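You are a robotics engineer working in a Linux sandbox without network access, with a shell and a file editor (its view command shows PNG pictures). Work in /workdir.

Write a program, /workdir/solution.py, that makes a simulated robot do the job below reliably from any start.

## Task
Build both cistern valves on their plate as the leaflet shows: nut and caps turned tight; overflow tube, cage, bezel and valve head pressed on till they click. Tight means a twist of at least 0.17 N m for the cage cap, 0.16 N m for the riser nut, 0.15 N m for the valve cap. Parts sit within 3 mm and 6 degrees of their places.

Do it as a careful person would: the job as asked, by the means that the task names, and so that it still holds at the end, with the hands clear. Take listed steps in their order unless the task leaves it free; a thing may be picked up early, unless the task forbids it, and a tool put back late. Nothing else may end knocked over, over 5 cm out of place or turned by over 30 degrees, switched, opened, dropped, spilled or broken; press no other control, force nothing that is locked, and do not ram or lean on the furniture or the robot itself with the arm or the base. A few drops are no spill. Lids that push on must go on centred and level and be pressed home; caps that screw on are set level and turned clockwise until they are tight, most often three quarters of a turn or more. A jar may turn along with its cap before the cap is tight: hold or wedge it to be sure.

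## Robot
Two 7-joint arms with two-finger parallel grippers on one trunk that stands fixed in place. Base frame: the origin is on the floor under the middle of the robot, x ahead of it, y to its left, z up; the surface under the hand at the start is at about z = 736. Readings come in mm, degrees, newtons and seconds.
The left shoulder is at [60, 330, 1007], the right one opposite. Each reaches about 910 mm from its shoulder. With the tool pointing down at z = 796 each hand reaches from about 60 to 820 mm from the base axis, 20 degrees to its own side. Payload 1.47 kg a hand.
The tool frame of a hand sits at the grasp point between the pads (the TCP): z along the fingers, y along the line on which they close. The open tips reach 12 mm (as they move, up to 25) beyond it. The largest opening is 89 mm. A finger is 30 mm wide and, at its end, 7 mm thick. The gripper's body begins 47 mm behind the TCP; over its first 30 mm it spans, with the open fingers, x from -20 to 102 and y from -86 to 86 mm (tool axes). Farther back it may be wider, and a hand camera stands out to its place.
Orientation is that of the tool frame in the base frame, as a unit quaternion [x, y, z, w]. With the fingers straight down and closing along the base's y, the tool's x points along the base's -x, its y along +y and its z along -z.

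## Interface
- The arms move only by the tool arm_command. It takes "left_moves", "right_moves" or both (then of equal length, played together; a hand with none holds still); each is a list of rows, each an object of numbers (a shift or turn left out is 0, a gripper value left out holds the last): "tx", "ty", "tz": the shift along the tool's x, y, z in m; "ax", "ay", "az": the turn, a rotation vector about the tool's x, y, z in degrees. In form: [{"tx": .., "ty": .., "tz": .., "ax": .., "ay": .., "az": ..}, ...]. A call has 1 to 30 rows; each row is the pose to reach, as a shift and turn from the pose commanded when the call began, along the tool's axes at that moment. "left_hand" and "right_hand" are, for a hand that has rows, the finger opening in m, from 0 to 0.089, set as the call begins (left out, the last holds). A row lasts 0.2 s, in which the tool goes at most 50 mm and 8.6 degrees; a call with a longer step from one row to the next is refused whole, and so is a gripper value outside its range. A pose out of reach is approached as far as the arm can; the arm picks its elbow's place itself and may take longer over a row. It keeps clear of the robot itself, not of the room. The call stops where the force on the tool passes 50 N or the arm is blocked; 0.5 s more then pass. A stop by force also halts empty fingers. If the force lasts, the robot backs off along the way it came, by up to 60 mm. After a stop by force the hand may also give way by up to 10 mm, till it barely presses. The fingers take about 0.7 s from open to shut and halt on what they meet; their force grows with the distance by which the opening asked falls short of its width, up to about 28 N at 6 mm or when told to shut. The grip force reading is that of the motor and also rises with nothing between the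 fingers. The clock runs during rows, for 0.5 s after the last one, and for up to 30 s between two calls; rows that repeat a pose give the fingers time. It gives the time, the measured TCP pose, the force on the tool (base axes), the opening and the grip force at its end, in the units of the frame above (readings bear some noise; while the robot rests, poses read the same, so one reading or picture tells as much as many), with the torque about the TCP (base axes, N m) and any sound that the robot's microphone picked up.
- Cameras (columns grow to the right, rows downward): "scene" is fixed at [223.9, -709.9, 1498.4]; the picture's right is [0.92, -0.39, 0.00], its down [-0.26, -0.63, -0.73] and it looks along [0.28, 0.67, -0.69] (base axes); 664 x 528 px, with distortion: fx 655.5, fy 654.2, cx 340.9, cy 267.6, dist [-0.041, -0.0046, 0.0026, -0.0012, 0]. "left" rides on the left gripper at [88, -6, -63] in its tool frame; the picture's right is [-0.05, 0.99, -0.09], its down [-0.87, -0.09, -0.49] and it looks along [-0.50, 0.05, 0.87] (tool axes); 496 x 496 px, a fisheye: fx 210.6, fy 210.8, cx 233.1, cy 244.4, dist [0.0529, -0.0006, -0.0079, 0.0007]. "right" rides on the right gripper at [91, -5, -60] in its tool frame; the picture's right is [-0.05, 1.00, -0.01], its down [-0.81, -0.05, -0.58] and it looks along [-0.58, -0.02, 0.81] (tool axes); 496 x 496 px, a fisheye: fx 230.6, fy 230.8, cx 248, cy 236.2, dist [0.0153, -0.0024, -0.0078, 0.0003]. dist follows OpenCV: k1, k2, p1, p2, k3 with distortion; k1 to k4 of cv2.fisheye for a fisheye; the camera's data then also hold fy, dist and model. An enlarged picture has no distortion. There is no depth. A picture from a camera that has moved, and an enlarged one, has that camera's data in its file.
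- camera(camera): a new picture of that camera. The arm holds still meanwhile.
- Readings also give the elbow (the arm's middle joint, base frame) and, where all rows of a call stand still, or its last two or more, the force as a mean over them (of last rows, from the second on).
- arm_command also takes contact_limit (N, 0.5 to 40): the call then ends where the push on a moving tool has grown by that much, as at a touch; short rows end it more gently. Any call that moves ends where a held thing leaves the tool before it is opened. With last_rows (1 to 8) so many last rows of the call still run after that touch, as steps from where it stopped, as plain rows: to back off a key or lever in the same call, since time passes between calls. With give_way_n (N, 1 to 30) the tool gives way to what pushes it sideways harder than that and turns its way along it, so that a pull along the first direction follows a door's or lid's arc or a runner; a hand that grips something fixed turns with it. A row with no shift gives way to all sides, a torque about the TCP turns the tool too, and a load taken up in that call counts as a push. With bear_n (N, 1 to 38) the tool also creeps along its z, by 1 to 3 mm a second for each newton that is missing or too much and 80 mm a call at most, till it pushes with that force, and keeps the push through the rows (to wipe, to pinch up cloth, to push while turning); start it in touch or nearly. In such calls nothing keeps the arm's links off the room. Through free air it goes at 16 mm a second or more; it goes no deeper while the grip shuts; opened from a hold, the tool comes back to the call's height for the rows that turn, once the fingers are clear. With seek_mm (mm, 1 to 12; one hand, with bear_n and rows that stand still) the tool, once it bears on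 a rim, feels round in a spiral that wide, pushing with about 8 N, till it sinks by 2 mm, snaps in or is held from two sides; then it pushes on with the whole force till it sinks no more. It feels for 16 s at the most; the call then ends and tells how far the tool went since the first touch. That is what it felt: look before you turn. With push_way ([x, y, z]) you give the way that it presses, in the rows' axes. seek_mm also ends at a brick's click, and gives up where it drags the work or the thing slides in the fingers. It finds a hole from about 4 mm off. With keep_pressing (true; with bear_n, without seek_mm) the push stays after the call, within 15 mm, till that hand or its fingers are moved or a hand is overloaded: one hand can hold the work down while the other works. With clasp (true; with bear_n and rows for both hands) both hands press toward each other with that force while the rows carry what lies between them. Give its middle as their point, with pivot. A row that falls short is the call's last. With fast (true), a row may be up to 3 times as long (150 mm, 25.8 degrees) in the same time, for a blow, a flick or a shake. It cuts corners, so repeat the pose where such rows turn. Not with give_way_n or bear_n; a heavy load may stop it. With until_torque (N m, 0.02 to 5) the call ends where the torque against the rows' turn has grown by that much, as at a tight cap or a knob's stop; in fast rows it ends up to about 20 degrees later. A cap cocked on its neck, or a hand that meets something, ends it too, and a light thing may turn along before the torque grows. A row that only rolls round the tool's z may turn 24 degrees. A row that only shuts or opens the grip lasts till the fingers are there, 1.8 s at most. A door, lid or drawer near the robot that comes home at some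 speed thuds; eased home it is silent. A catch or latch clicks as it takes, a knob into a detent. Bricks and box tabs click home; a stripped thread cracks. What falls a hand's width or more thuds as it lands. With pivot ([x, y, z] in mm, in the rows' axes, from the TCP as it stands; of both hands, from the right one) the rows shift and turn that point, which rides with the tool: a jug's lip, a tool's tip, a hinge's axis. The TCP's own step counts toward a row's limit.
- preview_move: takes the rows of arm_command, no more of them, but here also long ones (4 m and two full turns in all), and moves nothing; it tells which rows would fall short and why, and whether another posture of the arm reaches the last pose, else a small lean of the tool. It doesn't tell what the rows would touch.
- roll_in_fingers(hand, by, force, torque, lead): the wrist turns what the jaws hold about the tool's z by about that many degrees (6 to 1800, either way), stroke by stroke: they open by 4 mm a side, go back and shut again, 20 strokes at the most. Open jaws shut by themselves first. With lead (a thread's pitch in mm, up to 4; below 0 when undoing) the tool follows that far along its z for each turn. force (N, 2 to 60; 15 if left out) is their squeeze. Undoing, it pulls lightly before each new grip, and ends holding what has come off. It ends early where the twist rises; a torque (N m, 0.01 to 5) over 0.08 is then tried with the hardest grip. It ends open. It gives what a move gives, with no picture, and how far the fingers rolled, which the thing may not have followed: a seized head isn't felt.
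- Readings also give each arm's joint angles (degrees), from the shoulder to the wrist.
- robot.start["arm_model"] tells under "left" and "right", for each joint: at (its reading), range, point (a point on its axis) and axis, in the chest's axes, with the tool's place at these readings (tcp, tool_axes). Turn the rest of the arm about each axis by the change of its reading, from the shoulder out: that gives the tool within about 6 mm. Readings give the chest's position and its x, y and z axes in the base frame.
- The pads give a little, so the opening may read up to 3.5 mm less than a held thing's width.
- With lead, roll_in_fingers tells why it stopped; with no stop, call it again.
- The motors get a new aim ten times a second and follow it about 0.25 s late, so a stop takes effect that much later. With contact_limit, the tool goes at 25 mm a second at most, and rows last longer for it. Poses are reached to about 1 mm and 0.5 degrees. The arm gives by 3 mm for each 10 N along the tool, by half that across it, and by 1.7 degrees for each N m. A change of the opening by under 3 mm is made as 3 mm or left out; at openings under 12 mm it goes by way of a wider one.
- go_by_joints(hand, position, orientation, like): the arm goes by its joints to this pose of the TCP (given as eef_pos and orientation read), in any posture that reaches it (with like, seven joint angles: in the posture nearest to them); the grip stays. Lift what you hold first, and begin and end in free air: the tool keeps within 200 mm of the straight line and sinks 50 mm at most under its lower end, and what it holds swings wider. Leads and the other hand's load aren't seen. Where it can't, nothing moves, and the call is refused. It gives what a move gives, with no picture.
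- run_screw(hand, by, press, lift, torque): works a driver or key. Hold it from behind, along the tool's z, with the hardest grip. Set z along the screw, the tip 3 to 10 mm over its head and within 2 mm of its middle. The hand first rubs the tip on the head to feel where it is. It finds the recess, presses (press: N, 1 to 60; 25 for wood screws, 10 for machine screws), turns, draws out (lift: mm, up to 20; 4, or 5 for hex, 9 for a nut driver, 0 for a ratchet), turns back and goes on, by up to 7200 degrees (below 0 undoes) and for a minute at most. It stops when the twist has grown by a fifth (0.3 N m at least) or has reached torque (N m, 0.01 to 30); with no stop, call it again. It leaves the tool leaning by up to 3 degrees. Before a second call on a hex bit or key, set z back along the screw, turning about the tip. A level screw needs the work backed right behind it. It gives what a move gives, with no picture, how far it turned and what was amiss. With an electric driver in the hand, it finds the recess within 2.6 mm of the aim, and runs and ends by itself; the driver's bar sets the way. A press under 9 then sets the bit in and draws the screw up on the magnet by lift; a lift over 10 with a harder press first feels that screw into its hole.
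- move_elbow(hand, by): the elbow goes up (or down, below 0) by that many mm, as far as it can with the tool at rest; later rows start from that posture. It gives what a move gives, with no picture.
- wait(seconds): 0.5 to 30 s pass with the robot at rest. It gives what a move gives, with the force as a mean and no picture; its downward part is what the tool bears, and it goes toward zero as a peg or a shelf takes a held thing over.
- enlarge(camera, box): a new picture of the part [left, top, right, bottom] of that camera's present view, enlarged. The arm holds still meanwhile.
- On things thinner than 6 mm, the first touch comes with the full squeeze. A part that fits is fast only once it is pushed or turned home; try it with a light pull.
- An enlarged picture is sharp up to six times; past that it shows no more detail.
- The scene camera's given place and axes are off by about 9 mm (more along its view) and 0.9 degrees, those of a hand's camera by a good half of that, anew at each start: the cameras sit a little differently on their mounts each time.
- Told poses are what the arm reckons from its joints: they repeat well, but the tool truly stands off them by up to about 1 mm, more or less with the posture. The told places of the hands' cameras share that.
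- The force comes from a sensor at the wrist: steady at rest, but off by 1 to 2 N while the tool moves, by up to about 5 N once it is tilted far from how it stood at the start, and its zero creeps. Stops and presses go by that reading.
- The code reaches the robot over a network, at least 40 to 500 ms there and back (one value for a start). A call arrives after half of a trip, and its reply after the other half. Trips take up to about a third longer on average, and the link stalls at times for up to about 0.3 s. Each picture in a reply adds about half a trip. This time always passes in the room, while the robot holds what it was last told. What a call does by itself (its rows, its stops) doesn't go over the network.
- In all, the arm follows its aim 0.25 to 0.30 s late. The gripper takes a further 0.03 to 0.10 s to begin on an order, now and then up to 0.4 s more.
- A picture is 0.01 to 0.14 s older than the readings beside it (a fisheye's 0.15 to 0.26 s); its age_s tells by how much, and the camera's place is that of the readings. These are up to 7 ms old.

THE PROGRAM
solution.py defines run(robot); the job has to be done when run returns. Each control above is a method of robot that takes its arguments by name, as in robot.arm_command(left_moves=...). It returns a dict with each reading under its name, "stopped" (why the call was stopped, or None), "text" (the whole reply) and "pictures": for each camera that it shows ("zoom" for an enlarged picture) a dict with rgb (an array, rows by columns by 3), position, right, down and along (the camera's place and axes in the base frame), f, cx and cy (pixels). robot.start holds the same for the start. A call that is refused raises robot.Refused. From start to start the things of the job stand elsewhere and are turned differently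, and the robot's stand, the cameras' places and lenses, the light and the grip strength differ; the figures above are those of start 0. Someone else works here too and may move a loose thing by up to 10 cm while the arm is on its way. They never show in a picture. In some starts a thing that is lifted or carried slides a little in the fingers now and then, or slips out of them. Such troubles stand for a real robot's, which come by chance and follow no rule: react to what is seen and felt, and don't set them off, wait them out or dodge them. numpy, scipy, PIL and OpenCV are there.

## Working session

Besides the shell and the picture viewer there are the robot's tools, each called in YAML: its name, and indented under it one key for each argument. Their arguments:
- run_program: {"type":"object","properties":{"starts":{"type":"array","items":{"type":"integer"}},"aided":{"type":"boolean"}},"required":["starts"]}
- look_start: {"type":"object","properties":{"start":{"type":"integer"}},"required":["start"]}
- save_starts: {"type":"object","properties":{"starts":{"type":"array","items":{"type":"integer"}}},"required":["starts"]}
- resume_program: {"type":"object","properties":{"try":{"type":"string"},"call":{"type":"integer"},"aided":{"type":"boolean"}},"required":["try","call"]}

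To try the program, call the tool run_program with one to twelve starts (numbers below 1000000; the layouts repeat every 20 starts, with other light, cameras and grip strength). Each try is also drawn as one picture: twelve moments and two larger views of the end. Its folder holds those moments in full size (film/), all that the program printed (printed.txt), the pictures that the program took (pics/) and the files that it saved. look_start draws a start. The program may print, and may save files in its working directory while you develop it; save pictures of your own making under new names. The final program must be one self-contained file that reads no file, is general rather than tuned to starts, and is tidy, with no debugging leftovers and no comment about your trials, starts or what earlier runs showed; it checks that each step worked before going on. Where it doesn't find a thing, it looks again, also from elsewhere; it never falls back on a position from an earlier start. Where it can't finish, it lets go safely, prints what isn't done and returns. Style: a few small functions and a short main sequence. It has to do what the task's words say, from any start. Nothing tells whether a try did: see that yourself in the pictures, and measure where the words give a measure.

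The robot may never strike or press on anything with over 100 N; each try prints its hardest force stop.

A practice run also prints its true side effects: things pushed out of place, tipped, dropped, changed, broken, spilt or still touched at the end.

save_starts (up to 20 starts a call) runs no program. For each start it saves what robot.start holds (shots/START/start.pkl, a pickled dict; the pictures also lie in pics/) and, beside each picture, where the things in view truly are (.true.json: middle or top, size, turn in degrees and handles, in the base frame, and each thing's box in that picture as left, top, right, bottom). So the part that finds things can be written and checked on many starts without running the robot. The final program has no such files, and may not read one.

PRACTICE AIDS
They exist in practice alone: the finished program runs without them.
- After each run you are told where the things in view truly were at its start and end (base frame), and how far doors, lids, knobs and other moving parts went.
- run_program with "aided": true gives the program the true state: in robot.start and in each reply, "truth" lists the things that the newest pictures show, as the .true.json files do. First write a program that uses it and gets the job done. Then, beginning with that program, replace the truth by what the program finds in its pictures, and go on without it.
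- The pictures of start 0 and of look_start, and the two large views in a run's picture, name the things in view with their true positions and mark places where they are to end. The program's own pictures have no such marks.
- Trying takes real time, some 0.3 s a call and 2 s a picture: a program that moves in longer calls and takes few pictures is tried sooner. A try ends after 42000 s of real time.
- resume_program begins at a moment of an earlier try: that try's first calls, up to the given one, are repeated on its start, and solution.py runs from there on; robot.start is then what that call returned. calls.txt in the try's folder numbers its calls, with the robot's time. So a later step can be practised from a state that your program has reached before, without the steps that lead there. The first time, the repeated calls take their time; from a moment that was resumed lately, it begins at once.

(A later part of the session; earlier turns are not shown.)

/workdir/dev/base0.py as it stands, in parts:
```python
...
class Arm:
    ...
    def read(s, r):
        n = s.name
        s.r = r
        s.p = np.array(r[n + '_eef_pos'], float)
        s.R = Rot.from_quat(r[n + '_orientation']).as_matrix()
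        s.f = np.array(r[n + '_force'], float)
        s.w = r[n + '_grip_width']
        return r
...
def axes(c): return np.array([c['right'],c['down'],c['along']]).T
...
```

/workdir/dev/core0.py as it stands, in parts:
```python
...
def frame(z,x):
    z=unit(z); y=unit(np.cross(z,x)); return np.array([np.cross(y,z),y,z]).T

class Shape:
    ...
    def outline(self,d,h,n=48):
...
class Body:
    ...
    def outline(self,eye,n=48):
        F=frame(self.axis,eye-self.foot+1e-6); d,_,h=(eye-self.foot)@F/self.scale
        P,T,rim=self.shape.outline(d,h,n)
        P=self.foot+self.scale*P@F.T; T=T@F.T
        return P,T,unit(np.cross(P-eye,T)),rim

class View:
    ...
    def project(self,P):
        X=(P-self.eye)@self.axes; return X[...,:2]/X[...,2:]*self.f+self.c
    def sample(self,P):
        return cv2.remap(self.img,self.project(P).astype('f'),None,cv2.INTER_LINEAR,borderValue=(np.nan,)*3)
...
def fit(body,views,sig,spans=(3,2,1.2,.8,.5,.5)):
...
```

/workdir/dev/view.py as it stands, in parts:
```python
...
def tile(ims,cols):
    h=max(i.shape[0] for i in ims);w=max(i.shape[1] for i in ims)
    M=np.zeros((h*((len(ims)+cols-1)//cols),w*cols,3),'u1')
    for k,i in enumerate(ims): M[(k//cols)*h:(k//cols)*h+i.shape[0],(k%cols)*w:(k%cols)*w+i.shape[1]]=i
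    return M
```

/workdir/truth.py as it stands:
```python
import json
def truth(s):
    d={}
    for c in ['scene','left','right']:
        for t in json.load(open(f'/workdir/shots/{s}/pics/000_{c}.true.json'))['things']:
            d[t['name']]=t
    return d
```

View /tmp/a.png

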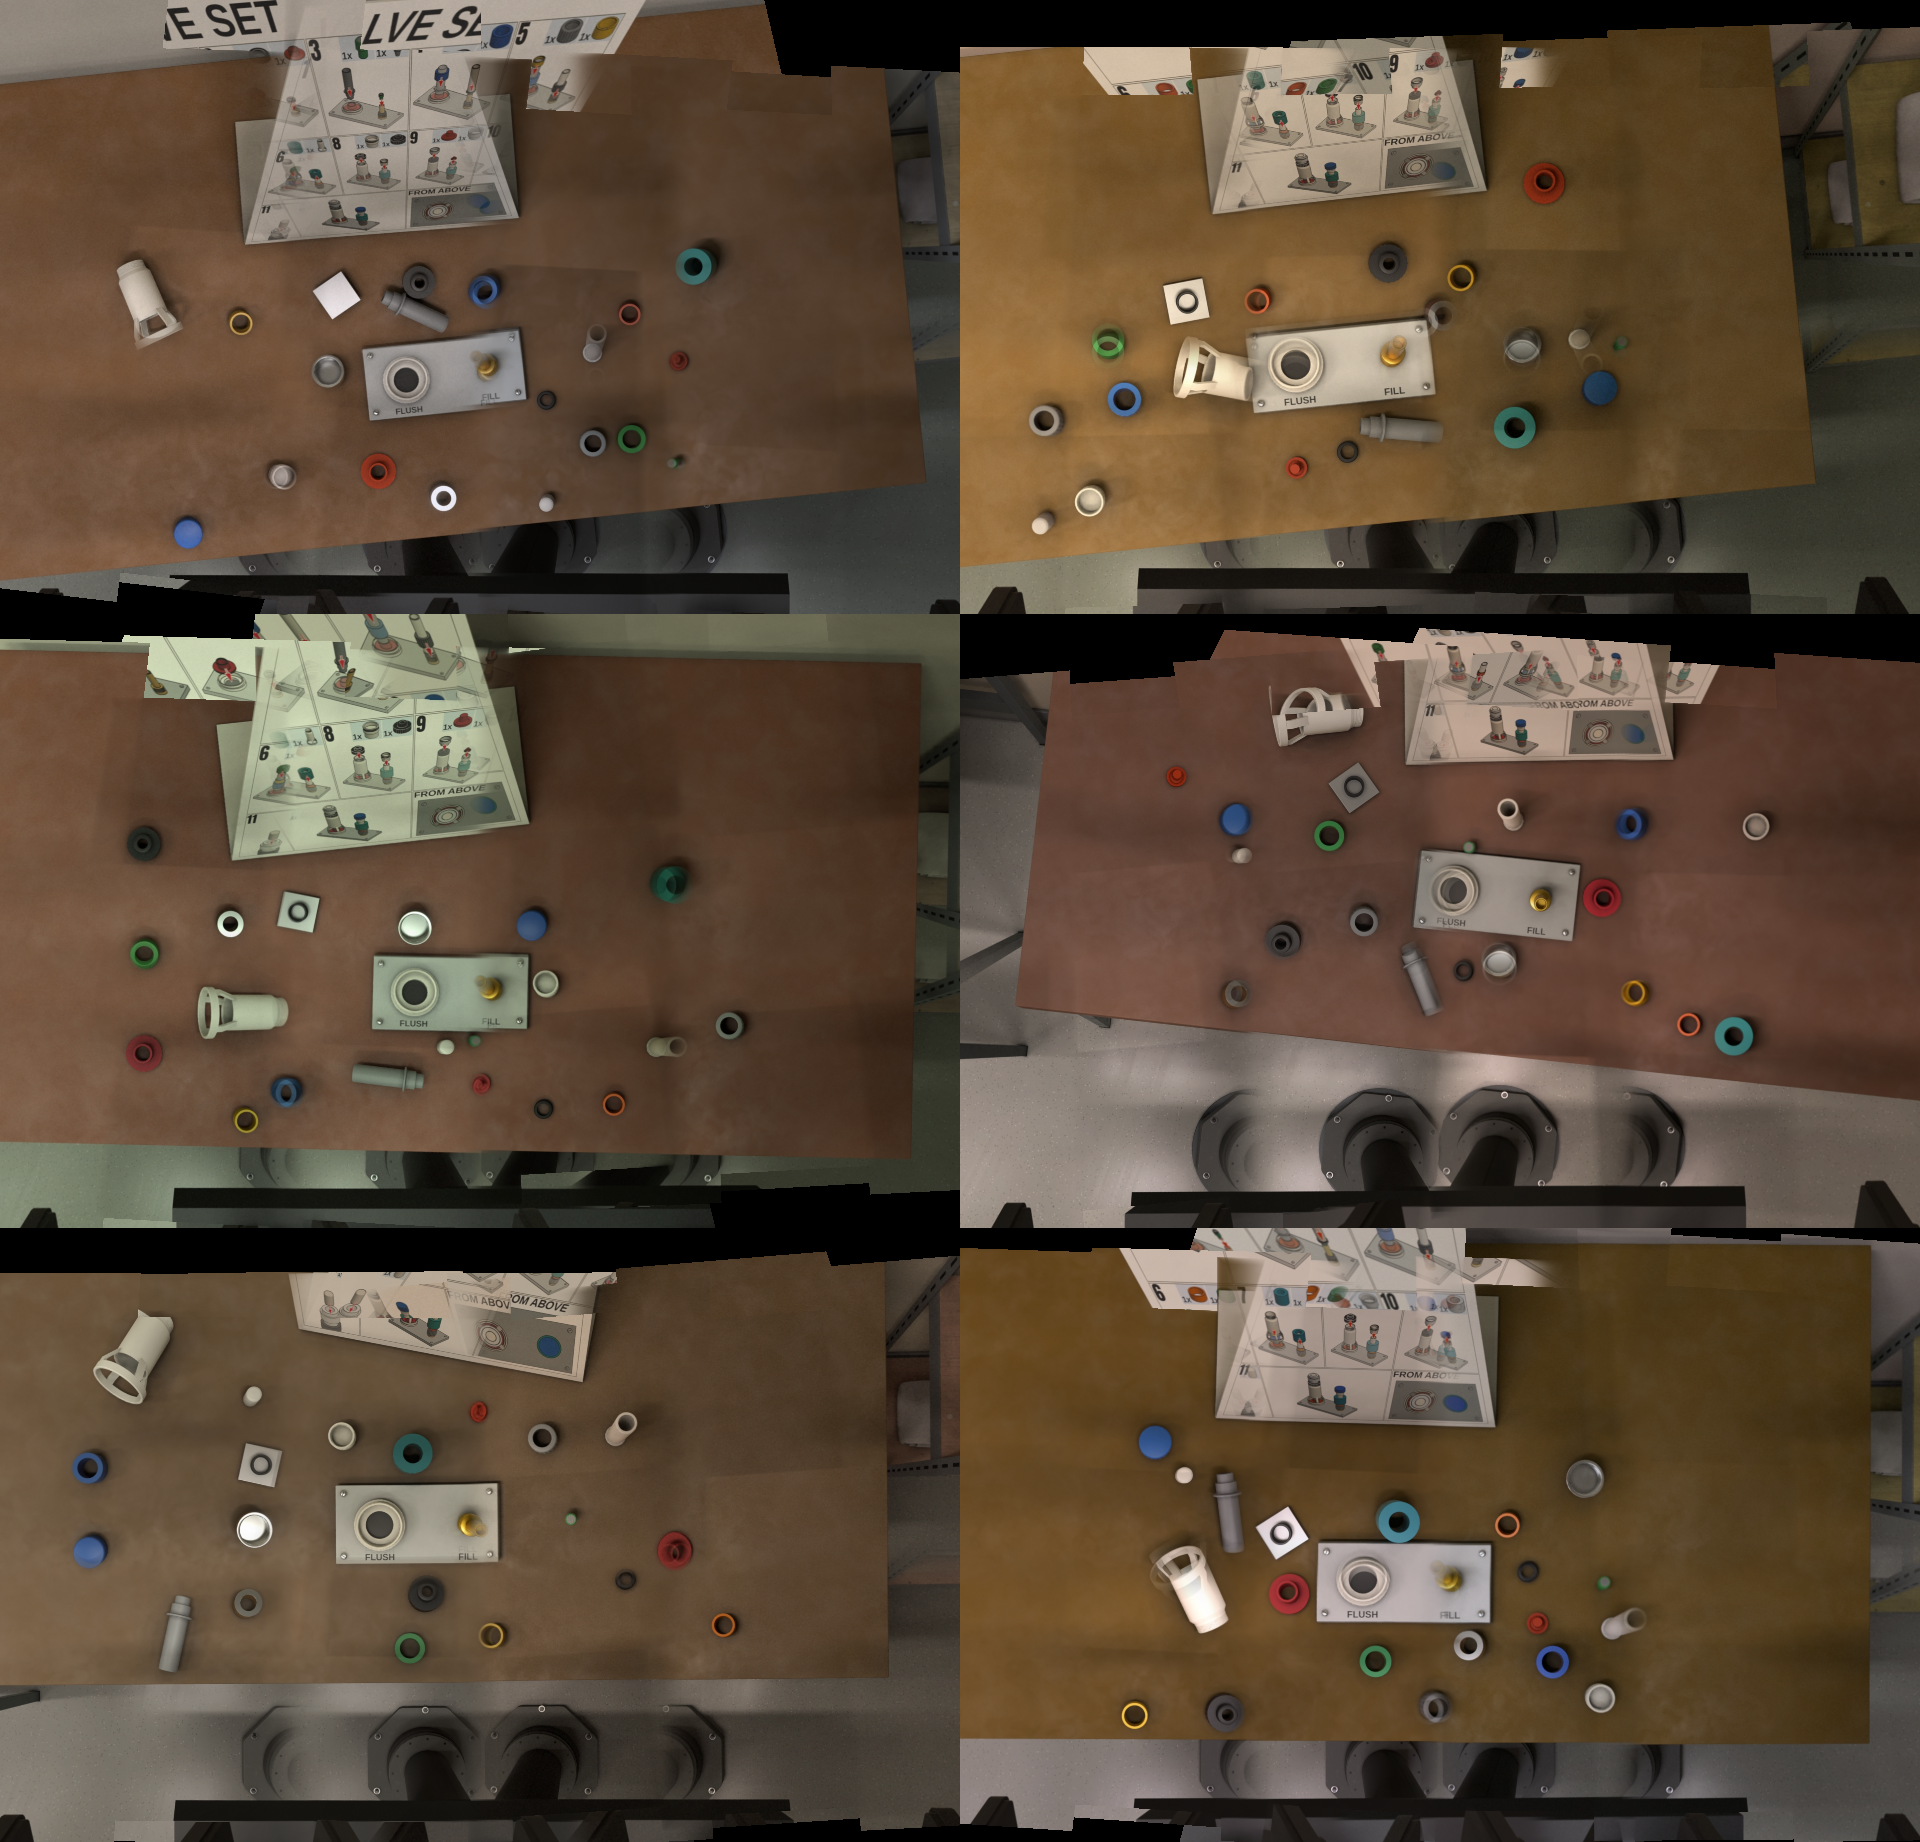

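```bash
cd /workdir && for d in runs/010_*; do echo $d $(stat -c %y $d/calls.txt | cut -c12-19) $(ls -t --full-time $d/pics | tail -1 | awk '{print $7}' | cut -c1-8) $(ls -t --full-time $d/pics | sed -n 2p | awk '{print $7}' | cut -c1-8); done; du -sh runs; df -h /workdir | tail -1; head -c 1500 runs/010_start11/calls.txt; cat dev/fitprof.py
```

```text
runs/010_start10 00:00:00 00:00:00 00:00:00
runs/010_start11 00:00:00 00:00:00 00:00:00
runs/010_start12 00:00:00 00:00:00 00:00:00
runs/010_start13 00:00:00 00:00:00 00:00:00
runs/010_start14 00:00:00 00:00:00 00:00:00
runs/010_start15 00:00:00 00:00:00 00:00:00
runs/010_start16 00:00:00 00:00:00 00:00:00
runs/010_start17 00:00:00 00:00:00 00:00:00
runs/010_start18 00:00:00 00:00:00 00:00:00
runs/010_start19 00:00:00 00:00:00 00:00:00
1.3G	runs
/dev/vda        252G  2.7G   79G   4% /
1 4.9 s arm_command
2 6.8 s arm_command
3 7.1 s camera
4 12.2 s arm_command
5 14.4 s arm_command
6 15.7 s wait
7 16.0 s enlarge
8 16.5 s enlarge
9 16.9 s enlarge
10 17.3 s enlarge
11 17.8 s enlarge
12 18.2 s enlarge
13 20.7 s arm_command
14 22.0 s wait
15 22.3 s enlarge
16 22.7 s enlarge
17 23.2 s enlarge
18 23.6 s enlarge
19 24.0 s enlarge
20 24.5 s enlarge
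21 27.8 s arm_command
22 29.1 s wait
23 29.4 s enlarge
24 29.8 s enlarge
25 30.2 s enlarge
26 30.7 s enlarge
27 31.1 s enlarge
28 31.5 s enlarge
29 34.7 s arm_command
30 36.0 s wait
31 36.3 s enlarge
32 36.8 s enlarge
33 37.2 s enlarge
34 37.6 s enlarge
35 38.1 s enlarge
36 38.5 s enlarge
37 40.3 s arm_command
38 40.6 s camera
39 43.2 s arm_command
40 44.5 s wait
41 44.8 s enlarge
42 45.3 s enlarge
43 45.7 s enlarge
44 46.1 s enlarge
45 46.6 s enlarge
46 47.0 s enlarge
47 49.6 s arm_command
48 50.9 s wait
49 51.2 s enlarge
50 51.6 s enlarge
51 52.0 s enlarge
52 52.5 s enlarge
53 52.9 s enlarge
54 53.4 s enlarge
55 56.0 s arm_command
56 57.3 s wait
57 57.6 s enlarge
58 58.0 s enlarge
59 58.4 s enlarge
60 58.9 s enlarge
61 59.3 s enlarge
62 59.7 s enlarge
63 62.4 s arm_command
64 63.6 s wait
65 63.9 s enlarge
66 64.3 s enlarge
67 64.8 s enlarge
68 65.3 s enlarge
69 65.7 s enlarge
70 66.2 s enlarge
71 68.0 s arm_command
72 68.3 s enlarge
import sys; sys.path.insert(0,'..')
from cal0 import fix,pickle,tile
from core0 import *
from prof0 import PROF
from truth import truth
X=pickle.load(open('cal1.pkl','rb'))
o=[fix(c,X[c['arm']]) for c in pickle.load(open('../runs/006_start1/views.pkl','rb'))]
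o2=[fix(c,X[c['arm']]) for c in pickle.load(open('../runs/007_start1/views.pkl','rb'))]
T={n:(t['centre'],t['yaw'],t['tilt']) for n,t in truth(1).items()}
T.update({'riser nut':([534,319,0],0,0),'valve cap':([619,381,0],0,0),'valve head':([339,-44,0],0,0),'seat':([513,18.5,0],0,0),'inlet':([517,-112,0],0,0)})
def groups(n):
    S=Shape(*PROF[n]); c=np.array(T[n][0],float)
    V=[View(v) for v in o if v['name']==n and (n not in('seat','inlet') or v['arm']=='right')]
    if T[n][2]:
        ax=unit({'overflow tube':[-.1,1,-.07],'valve cage':[-.75,-.65,-.2]}[n])
        best=None
        for yaw in range(-30,31,6):
            a=turn(UP*yaw)@ax; b=fit(Body(S,c-a*S.height/2,a),V,[5,5,5,10,10,10,0],(6,6,4,4,3,2,1.5,1,1))
            sc=sum((np.abs(v.edges(*b.outline(v.eye)[:3],1.5)[0])<.6).sum() for v in V)
            if best is None or sc>best[0]: best=(sc,b)
        b=best[1]
    else: b=fit(Body(S,[c[0],c[1],741 if n in('seat','inlet') else 731]),V,[5,5,1,0,0,0,0],(6,6,5,4,3,2,1.5,1,1))
    G=[[b,V,[2,2,2,3,3,3,0] if T[n][2] else [2,2,2,0,0,0,0]]]
    for v in o2:
        if v['name']==n and v['kind']!='pre' and n not in ('cone washer','outlet seal','diaphragm'):
            p,R=(v['tp'],v['tR']) if v['kind']=='own' else (v['hp'],v['hR'])
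            d=[u['d'] for u in o2 if u['name']==n and 'd' in u][0]
            V=[View(v)]
            G.append([fit(Body(S,p+R[:,2]*(d+S.height/2)-(0 if v['kind']=='own' else 2)*R[:,1],-R[:,2]),V,[1,1,1,1,1,1,0],(4,3,3,2,1.5,1,1)),V,[2,2,2,2,2,2,0]])
    return G
def params(prof):
    keys=[]
    for a,l in enumerate(prof):
        for i,p in enumerate(l):
            for k in ((('r',p[0]),('z',p[1]))+((('c',a,i),) if len(p)>2 else ())):
                if k not in keys and (k[0]=='c' or k[1]!=0): keys.append(k)
    x=np.array([k[1] if k[0]!='c' else prof[k[1]][k[2]][2] for k in keys],float)
    def build(x):
        d=dict(zip(keys,map(float,x)))
        return [[(d.get(('r',p[0]),0),d.get(('z',p[1]),0))+((max(.05,d['c',a,i]),) if len(p)>2 else ()) for i,p in enumerate(l)] for a,l in enumerate(prof)]
    return keys,x,build
def refine(n):
    G=groups(n); keys,x0,build=params(PROF[n]); x=x0.copy()
    sp=np.array([.4 if k[0]=='c' else 1.5 for k in keys])
    for span in (2,2,1.5,1.5,1,1,.7,.7,.5,.5,.5):
        S=Shape(*build(x)); D=[(Shape(*build(x+1e-3*e)).corner-S.corner)/1e-3 for e in np.eye(len(x))]
        nxt=np.array([np.linalg.norm(S.corner-(c+s),axis=1).argmin() for c,s in zip(S.corner,S.side)])
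        nv=sum(len(g[1]) for g in G); m=len(x)+6*len(G)+3*nv
        sig=np.concatenate([sp]+[np.array(g[2][:6])+1e-6 for g in G]+[np.full(3*nv,.15)]); H=np.diag(1/sig**2); gr=np.zeros(m); gr[:len(x)]=(x0-x)/sp**2
        iv=len(x)+6*len(G); R=[]
        for gi,g in enumerate(G):
            b=g[0]; b.shape=S
            for v in g[1]:
                v.sh=getattr(v,'sh',np.zeros(3)); gr[iv:iv+3]-=v.sh/.15**2
                P,Tn,N,rim=b.outline(v.eye); t,e=v.edges(P,Tn,N,span)
                w=np.minimum(e/.08,1)**2*np.where(rim,1,.3)/(1+(t/span*3)**2)**2/.3**2
                z=(P-b.foot)@b.axis; rad=P-b.foot-z[:,None]*b.axis; q=np.c_[np.linalg.norm(rad,axis=1),z]
                u=np.clip(((q[:,None]-S.corner)*S.side).sum(2)/(S.side**2).sum(1),0,1)
                i=np.linalg.norm(S.corner+u[...,None]*S.side-q[:,None],axis=2).argmin(1); u=u[np.arange(len(i)),i][:,None]
                nn=np.c_[(unit(rad)*N).sum(1),N@b.axis]
                J=np.zeros((len(P),m))
                for k,d in enumerate(D): J[:,k]=((d[i]*(1-u)+d[nxt[i]]*u)*nn).sum(1)
                J[:,len(x)+6*gi:len(x)+6*gi+6]=np.c_[N,np.radians(np.cross(P-b.foot,N))]; J[:,iv:iv+3]=N; iv+=3
                H+=J.T*w@J; gr+=J.T@(w*t); R.append(np.median(abs(t[rim&(e>.05)])))
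        d=np.linalg.solve(H,gr); x+=d[:len(x)]; iv=len(x)+6*len(G)
        x=np.array([max(v,.06) if k[0]=='c' else v for k,v in zip(keys,x)])
        for gi,g in enumerate(G):
            e=d[len(x)+6*gi:][:6]; g[0]=Body(S,g[0].foot+e[:3],turn(e[3:])@g[0].axis)
            for v in g[1]: v.sh=v.sh+d[iv:iv+3]; v.eye=v.eye-d[iv:iv+3]; iv+=3
    return G,build(x.round(2)),R
if __name__=='__main__':
    ims=[];res={}
    for n in (sys.argv[1:] or PROF):
        G,p,R=refine(n); res[n]=p
        print(repr(n)+':',str(p).replace(' ','')+',  #',G[0][0].foot.round(1),np.round(np.mean(R),2))
        ims+=[draw(v,[g[0]],.5) for g in G for v in g[1][:(6 if len(G)==1 else 3)]]
    for k in range(0,len(ims),36): cv2.imwrite(f'/tmp/f{k//36}.png',tile(ims[k:k+36],6))
```

```bash
cd /workdir/dev && time python fitprof.py 2>&1 | tail -25
```

```text
'grit filter': [[(0,0),(5.54,0,0.89),(5.54,11.44),(8.07,11.44,0.53),(8.07,20.26,0.06),(0,20.26)]],  # [707.3 113.4 728.3] 0.04
'fill float': [[(13.01,0,1.43),(25.94,0,1.48),(25.94,39.95,0.06),(13.01,39.95,0.07)]],  # [424.  132.2 728.7] 0.04
'ring button': [[(11.14,0,0.77),(19.19,0,0.75),(19.19,22.74,0.06),(11.14,22.74,0.08)]],  # [439.3 221.4 728.4] 0.05
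'riser nut': [[(15.88,0,0.75),(19.25,0,0.27),(19.25,22.84,0.62),(13.15,22.84,0.43),(13.15,19.5,0.57),(15.88,19.5)]],  # [533.8 319.6 731.7] 0.18
'cage cap': [[(21.66,0,0.91),(24.95,0,0.19),(24.95,14.52,0.14),(13.42,14.52),(13.42,23.93,0.55),(7.76,23.93,0.08),(7.76,11.13,0.06),(21.66,11.13)]],  # [385.7 331.3 728.4] 0.07
'valve cap': [[(18.32,0,0.72),(21.74,0,0.17),(21.74,17.25,0.74),(0,17.25),(0,13.6),(18.32,13.6)]],  # [621.3 383.3 731.8] 0.21
'valve head': [[(12.79,0,0.71),(16.03,0,0.11),(16.03,13.03),(17.53,16.03),(17.53,29.21,0.06),(15.16,29.21,0.72),(15.16,17.24),(0,17.24),(0,13.04),(12.79,13.04)]],  # [336.6 -48.1 731.2] 0.16
'button bezel': [[(14.73,0,0.06),(17.33,0,0.37),(17.33,9.29),(23.05,11.53),(23.05,26.35),(23.74,26.35),(23.74,28.53,0.06),(20.48,28.53,0.12),(20.48,12.54),(14.73,12.54)]],  # [399.1 -73.9 732.1] 0.09
'diaphragm': [[(0,0),(14.46,0,1.21),(14.46,1.38,0.06),(6.15,1.38),(6.15,12.16,0.15),(0,12.16)]],  # [606.6 -85.7 733.4] 0.05
'float stop': [[(13.08,0,0.81),(16.62,0,0.78),(16.62,13.71,0.34),(13.08,13.71,0.36)]],  # [663.4 -91.6 727.8] 0.09
'half flush float': [[(14.0,0,0.17),(21.17,0,0.11),(21.17,24.15,0.06),(14.0,24.15,0.06)]],  # [ 667.9 -174.7  731.4] 0.04
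'full flush float': [[(14.02,0,0.08),(21.14,0,0.06),(21.14,16.29,0.12),(14.02,16.29,0.14)]],  # [ 596.7 -430.2  731.5] 0.04
'float spacer': [[(14.0,0,0.82),(17.28,0,0.77),(17.28,17.03,0.08),(14.0,17.03,0.13)]],  # [ 527.4 -521.   730.9] 0.03
'outlet seal': [[(11.08,0,0.1),(27.74,0,1.25),(27.74,2.1,0.08),(14.26,2.1),(14.26,15.46,0.11),(11.08,15.46,0.86)]],  # [ 368.6 -339.6  732.5] 0.07
'centre button': [[(0,0),(10.54,0,0.12),(10.54,25.58,1.32),(0,25.58)]],  # [ 321.1 -423.6  731.6] 0.04
'cone washer': [[(9.27,0,0.55),(14.39,0,0.09),(14.39,5.47),(13.13,7.53),(9.27,7.53,0.07)]],  # [548.5 130.6 728.7] 0.05
'riser pipe': [[(9.12,0,0.87),(14.78,0,0.21),(14.78,3.14,0.06),(12.31,3.14),(12.31,89.93,0.74),(9.12,89.93,0.17)]],  # [ 471.6 -190.3  731.7] 0.07
'overflow tube': [[(7.0,0,0.3),(10.55,0,0.69),(10.55,11.81),(13.51,11.81,0.1),(13.51,23.0),(18.28,23.0,0.44),(18.28,26.53,0.06),(13.51,26.53),(13.51,103.89,1.04),(11.52,103.89,0.08),(11.52,14.0),(7.0,14.0)]],  # [345.   46.3 748.4] 0.05
'valve cage': [[(34.07,0,0.74),(37.39,0,0.46),(37.39,12.1,0.22),(34.07,12.1,0.48)],[(22.5,39.88,0.3),(24.74,39.88,0.4),(24.74,99.89),(20.39,105.86),(20.39,117.18,0.66),(17.82,117.18,0.38),(17.82,104.18),(22.5,98.0)]],  # [833.9 230.2 775.7] 0.45
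'seat': [[(19.32,0),(35.74,0),(35.74,7.06,0.06),(32.27,7.06),(32.27,15.1,1.02),(29.06,15.1,1.8),(29.06,5.27),(19.32,5.27,0.06)]],  # [512.   19.9 742. ] 0.12
'inlet': [[(0,0),(15.37,0),(15.37,16.7,0.71),(9.32,16.7),(9.32,50.36,0.94),(6.82,50.36,0.5),(6.82,29.54),(0,29.54)]],  # [ 517.2 -111.7  740.9] 0.24
real	0m14.327s
user	0m13.840s
sys	0m0.576s
```

```bash
cd /workdir/dev && python fitprof.py 'riser nut' 'valve cap' 'valve head' inlet 2>&1 | tail -25
```

```text
'riser nut': [[(15.88,0,0.75),(19.25,0,0.27),(19.25,22.84,0.62),(13.15,22.84,0.43),(13.15,19.5,0.57),(15.88,19.5)]],  # [533.8 319.6 731.7] 0.18
'valve cap': [[(18.32,0,0.72),(21.74,0,0.17),(21.74,17.25,0.74),(0,17.25),(0,13.6),(18.32,13.6)]],  # [621.3 383.3 731.8] 0.21
'valve head': [[(12.79,0,0.71),(16.03,0,0.11),(16.03,13.03),(17.53,16.03),(17.53,29.21,0.06),(15.16,29.21,0.72),(15.16,17.24),(0,17.24),(0,13.04),(12.79,13.04)]],  # [336.6 -48.1 731.2] 0.16
'inlet': [[(0,0),(15.37,0),(15.37,16.7,0.71),(9.32,16.7),(9.32,50.36,0.94),(6.82,50.36,0.5),(6.82,29.54),(0,29.54)]],  # [ 517.2 -111.7  740.9] 0.24
```

View /tmp/f0.png

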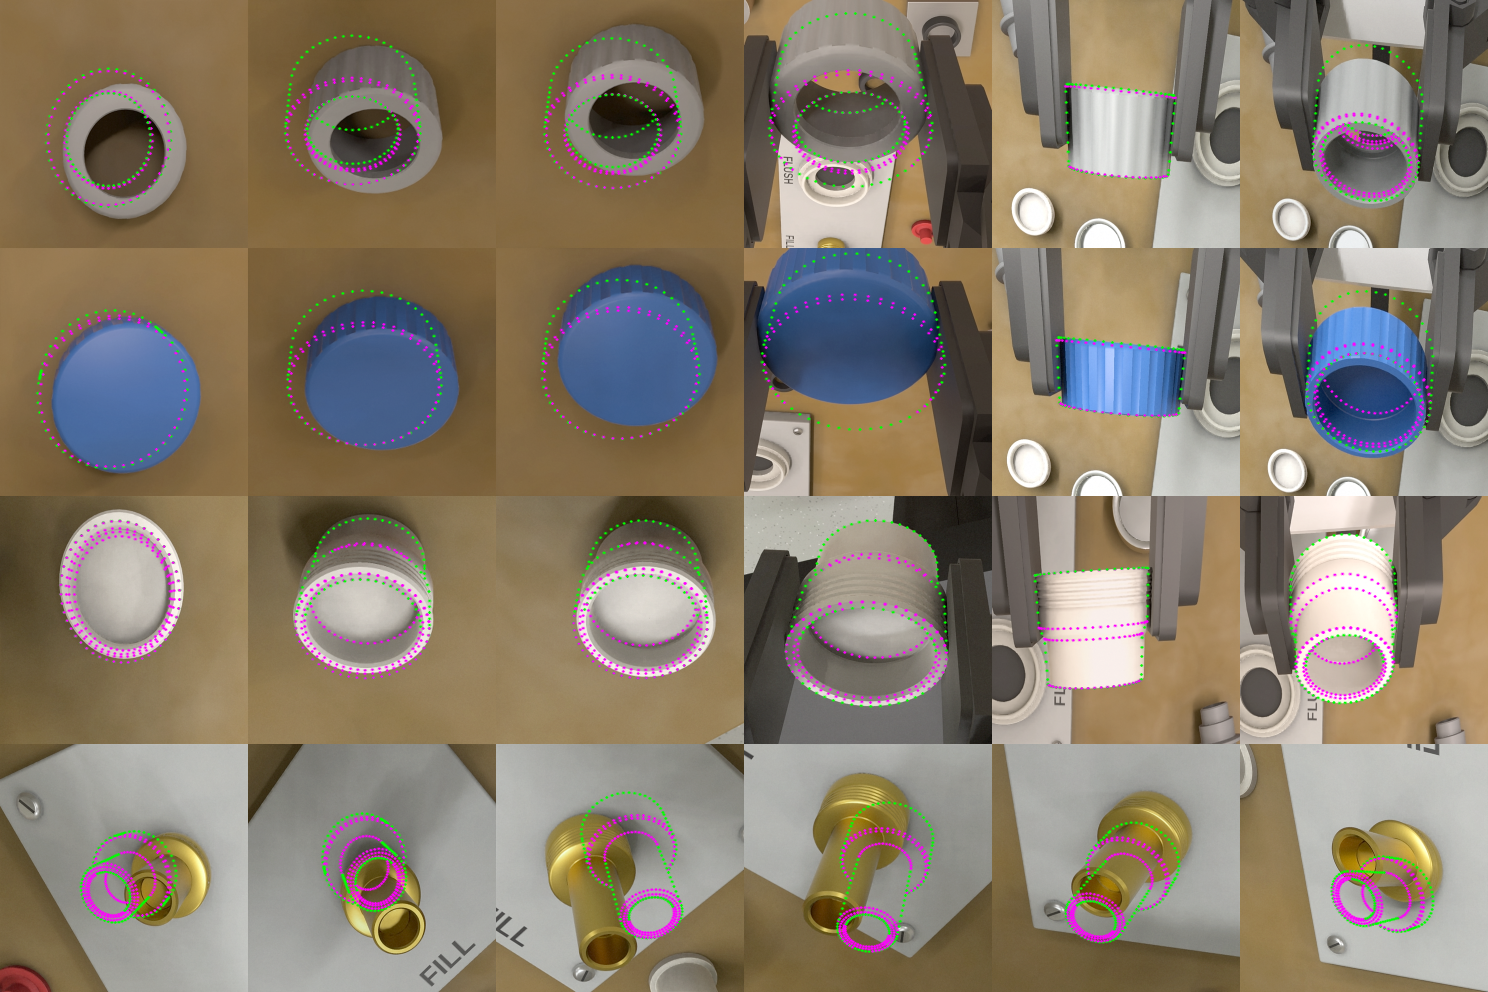

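```bash
mkdir -p /workdir/src && cd /workdir/dev && cat >> core0.py <<'E'

def grain(v,depth):
    k=min(1,depth/v.f/.6)
    im=cv2.GaussianBlur(v.img,(0,0),.6/k)
    g=(cv2.Sobel(im,-1,1,0)+1j*cv2.Sobel(im,-1,0,1))/8/k/(im.mean(2,keepdims=True)+25)
    J=(g*g).sum(2); J/=abs(J)+.03**2
    return cv2.GaussianBlur(np.dstack([J.real,J.imag]),(0,0),1/k)
def sweep(body,views,shifts):
    tot=0
    for v in views:
        if not hasattr(v,'g'): v.g=grain(v,(body.foot-v.eye)@v.axes[:,2])
        P,T,N,rim=body.outline(v.eye,24); w=np.where(rim,1,.3)
        d=(v.project(P+T)-v.project(P))@[1,1j]; d=(d/abs(d))**2
        m=cv2.remap(v.g,v.project(P+shifts[:,None]).astype('f'),None,cv2.INTER_LINEAR)
        tot=tot-(m[...,0]*d.real+m[...,1]*d.imag)@w/w.sum()
    return tot/len(views)
def search(body,views,r=15,zs=(0,)):
    g=np.arange(-r,r+.1,1.); S=np.stack(np.meshgrid(g,g,zs),-1).reshape(-1,3)
    s=sweep(body,views,S); return Body(body.shape,body.foot+S[s.argmax()],body.axis,body.scale),s.max()
E
python - <<'E'
import re
s=open('fitprof.py').read()
s=s.replace("else: b=fit(Body(S,[c[0],c[1],741 if n in('seat','inlet') else 731]),V,[5,5,1,0,0,0,0],(6,6,5,4,3,2,1.5,1,1))",
"else: b=fit(search(Body(S,[c[0],c[1],741 if n in('seat','inlet') else 730]),V,zs=(-2,0,2))[0],V,[5,5,1,0,0,0,0],(3,2,1.5,1,1))")
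s=s.replace("G.append([fit(Body(S,p+R[:,2]*(d+S.height/2)-(0 if v['kind']=='own' else 2)*R[:,1],-R[:,2]),V,[1,1,1,1,1,1,0],(4,3,3,2,1.5,1,1))",
"G.append([fit(search(Body(S,p+R[:,2]*(d+S.height/2)-(0 if v['kind']=='own' else 2)*R[:,1],-R[:,2]),V,6,np.arange(-6,6.1))[0],V,[1,1,1,1,1,1,0],(3,2,1.5,1,1))")
s=s.replace("b=fit(Body(S,c-a*S.height/2,a),V,[5,5,5,10,10,10,0],(6,6,4,4,3,2,1.5,1,1))","b=fit(search(Body(S,c-a*S.height/2,a),V,15,(-4,-2,0,2))[0],V,[5,5,5,10,10,10,0],(4,3,2,1.5,1,1))")
open('fitprof.py','w').write(s)
E
python fitprof.py 'riser nut' 'valve cap' 'valve head' inlet seat 'valve cage' 'overflow tube' 2>&1 | tail -25
```

```text
'riser nut': [[(15.77,0,0.81),(19.56,0,0.2),(19.56,22.7,0.94),(12.81,22.7,0.06),(12.81,19.61,0.08),(15.77,19.61)]],  # [540.3 322.5 730.6] 0.07
'valve cap': [[(18.77,0,0.83),(21.94,0,0.08),(21.94,17.13,0.19),(0,17.13),(0,14.8),(18.77,14.8)]],  # [625.6 386.6 729.6] 0.09
'valve head': [[(12.65,0,0.86),(15.85,0,0.34),(15.85,12.64),(18.23,14.62),(18.23,28.83,0.67),(14.92,28.83,0.83),(14.92,17.23),(0,17.23),(0,13.19),(12.65,13.19)]],  # [336.  -49.7 731.3] 0.04
'inlet': [[(0,0),(15.21,0),(15.21,17.33,0.18),(8.71,17.33),(8.71,52.76,0.3),(6.68,52.76,0.62),(6.68,31.14),(0,31.14)]],  # [ 503.5 -105.3  741.7] 0.1
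'seat': [[(19.29,0),(35.69,0),(35.69,7.0,0.06),(32.56,7.0),(32.56,15.15,1.28),(29.03,15.15,1.8),(29.03,5.16),(19.29,5.16,0.06)]],  # [511.9  19.8 742.3] 0.06
'valve cage': [[(34.21,0,0.89),(36.07,0,0.5),(36.07,12.14,0.23),(34.21,12.14,0.34)],[(22.62,40.48,0.31),(25.12,40.48,0.29),(25.12,98.69),(20.74,107.12),(20.74,117.58,0.42),(18.17,117.58,0.18),(18.17,104.0),(22.62,98.0)]],  # [820.4 257.7 774. ] 0.14
'overflow tube': [[(7.0,0,0.3),(10.55,0,0.69),(10.55,11.81),(13.51,11.81,0.1),(13.51,23.03),(18.29,23.03,0.44),(18.29,26.54,0.06),(13.51,26.54),(13.51,103.89,1.04),(11.51,103.89,0.08),(11.51,14.0),(7.0,14.0)]],  # [345.   46.3 748.4] 0.05
```

View /tmp/f0.png

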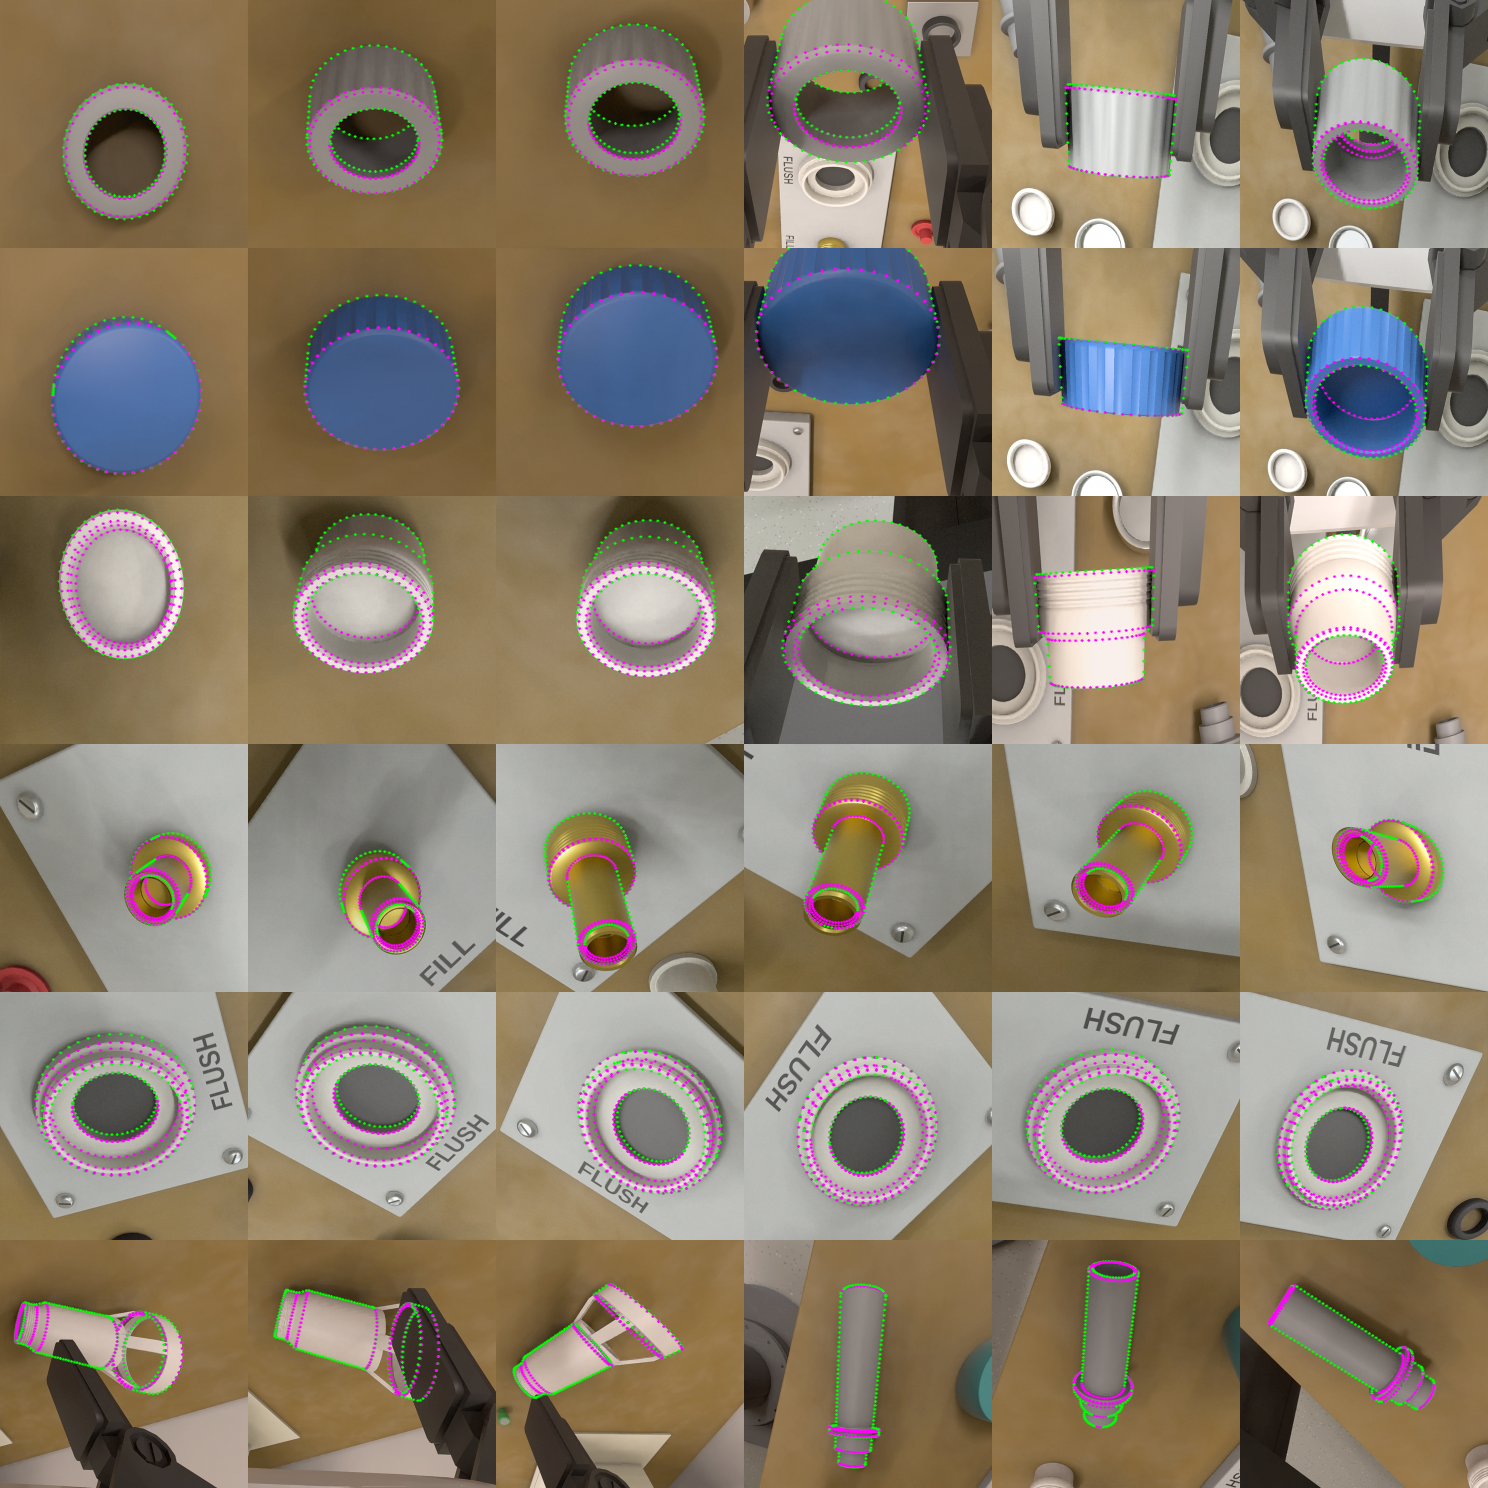

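```bash
cd /workdir/dev && sed -i "s/'inlet':.*/'inlet':[[(0,0),(15.2,0),(15.2,17.2,.3),(8.7,17.2),(8.7,56.5,.8),(6.2,56.5,.3),(6.2,17.3),(0,17.3)]],/" prof0.py && python fitprof.py inlet && cat > /tmp/l.py <<'E'
import sys; sys.path.insert(0,'/workdir/dev'); sys.path.insert(0,'/workdir')
import pickle,glob,cv2,numpy as np
from view import tile
from core0 import *
from truth import truth
ims=[]
for s in (12,4,2):
    o=pickle.load(open(glob.glob(f'/workdir/runs/0[01][09]_start{s}/survey.pkl')[0],'rb'))
    c=np.array(truth(s)['valve cage']['centre'])
    for d in o[:4]:
        V=[View(t) for t in d['tiles']]; F=frame(c-V[0].eye,[0,-1,0]); g=np.arange(-80,80,.4)
        P=c+g[None,:,None]*F[:,0]+g[:,None,None]*F[:,1]
        ims.append(np.nan_to_num(np.nanmean([v.sample(P) for v in V],0)).astype('u1')[...,::-1])
cv2.imwrite('/tmp/a.png',tile(ims,4))
E
python /tmp/l.py 2>/dev/null
```

```text
'inlet': [[(0,0),(15.21,0),(15.21,17.26,0.06),(8.69,17.26),(8.69,55.76,0.16),(6.5,55.76,0.13),(6.5,17.17),(0,17.17)]],  # [ 503.5 -105.3  741.6] 0.07
```

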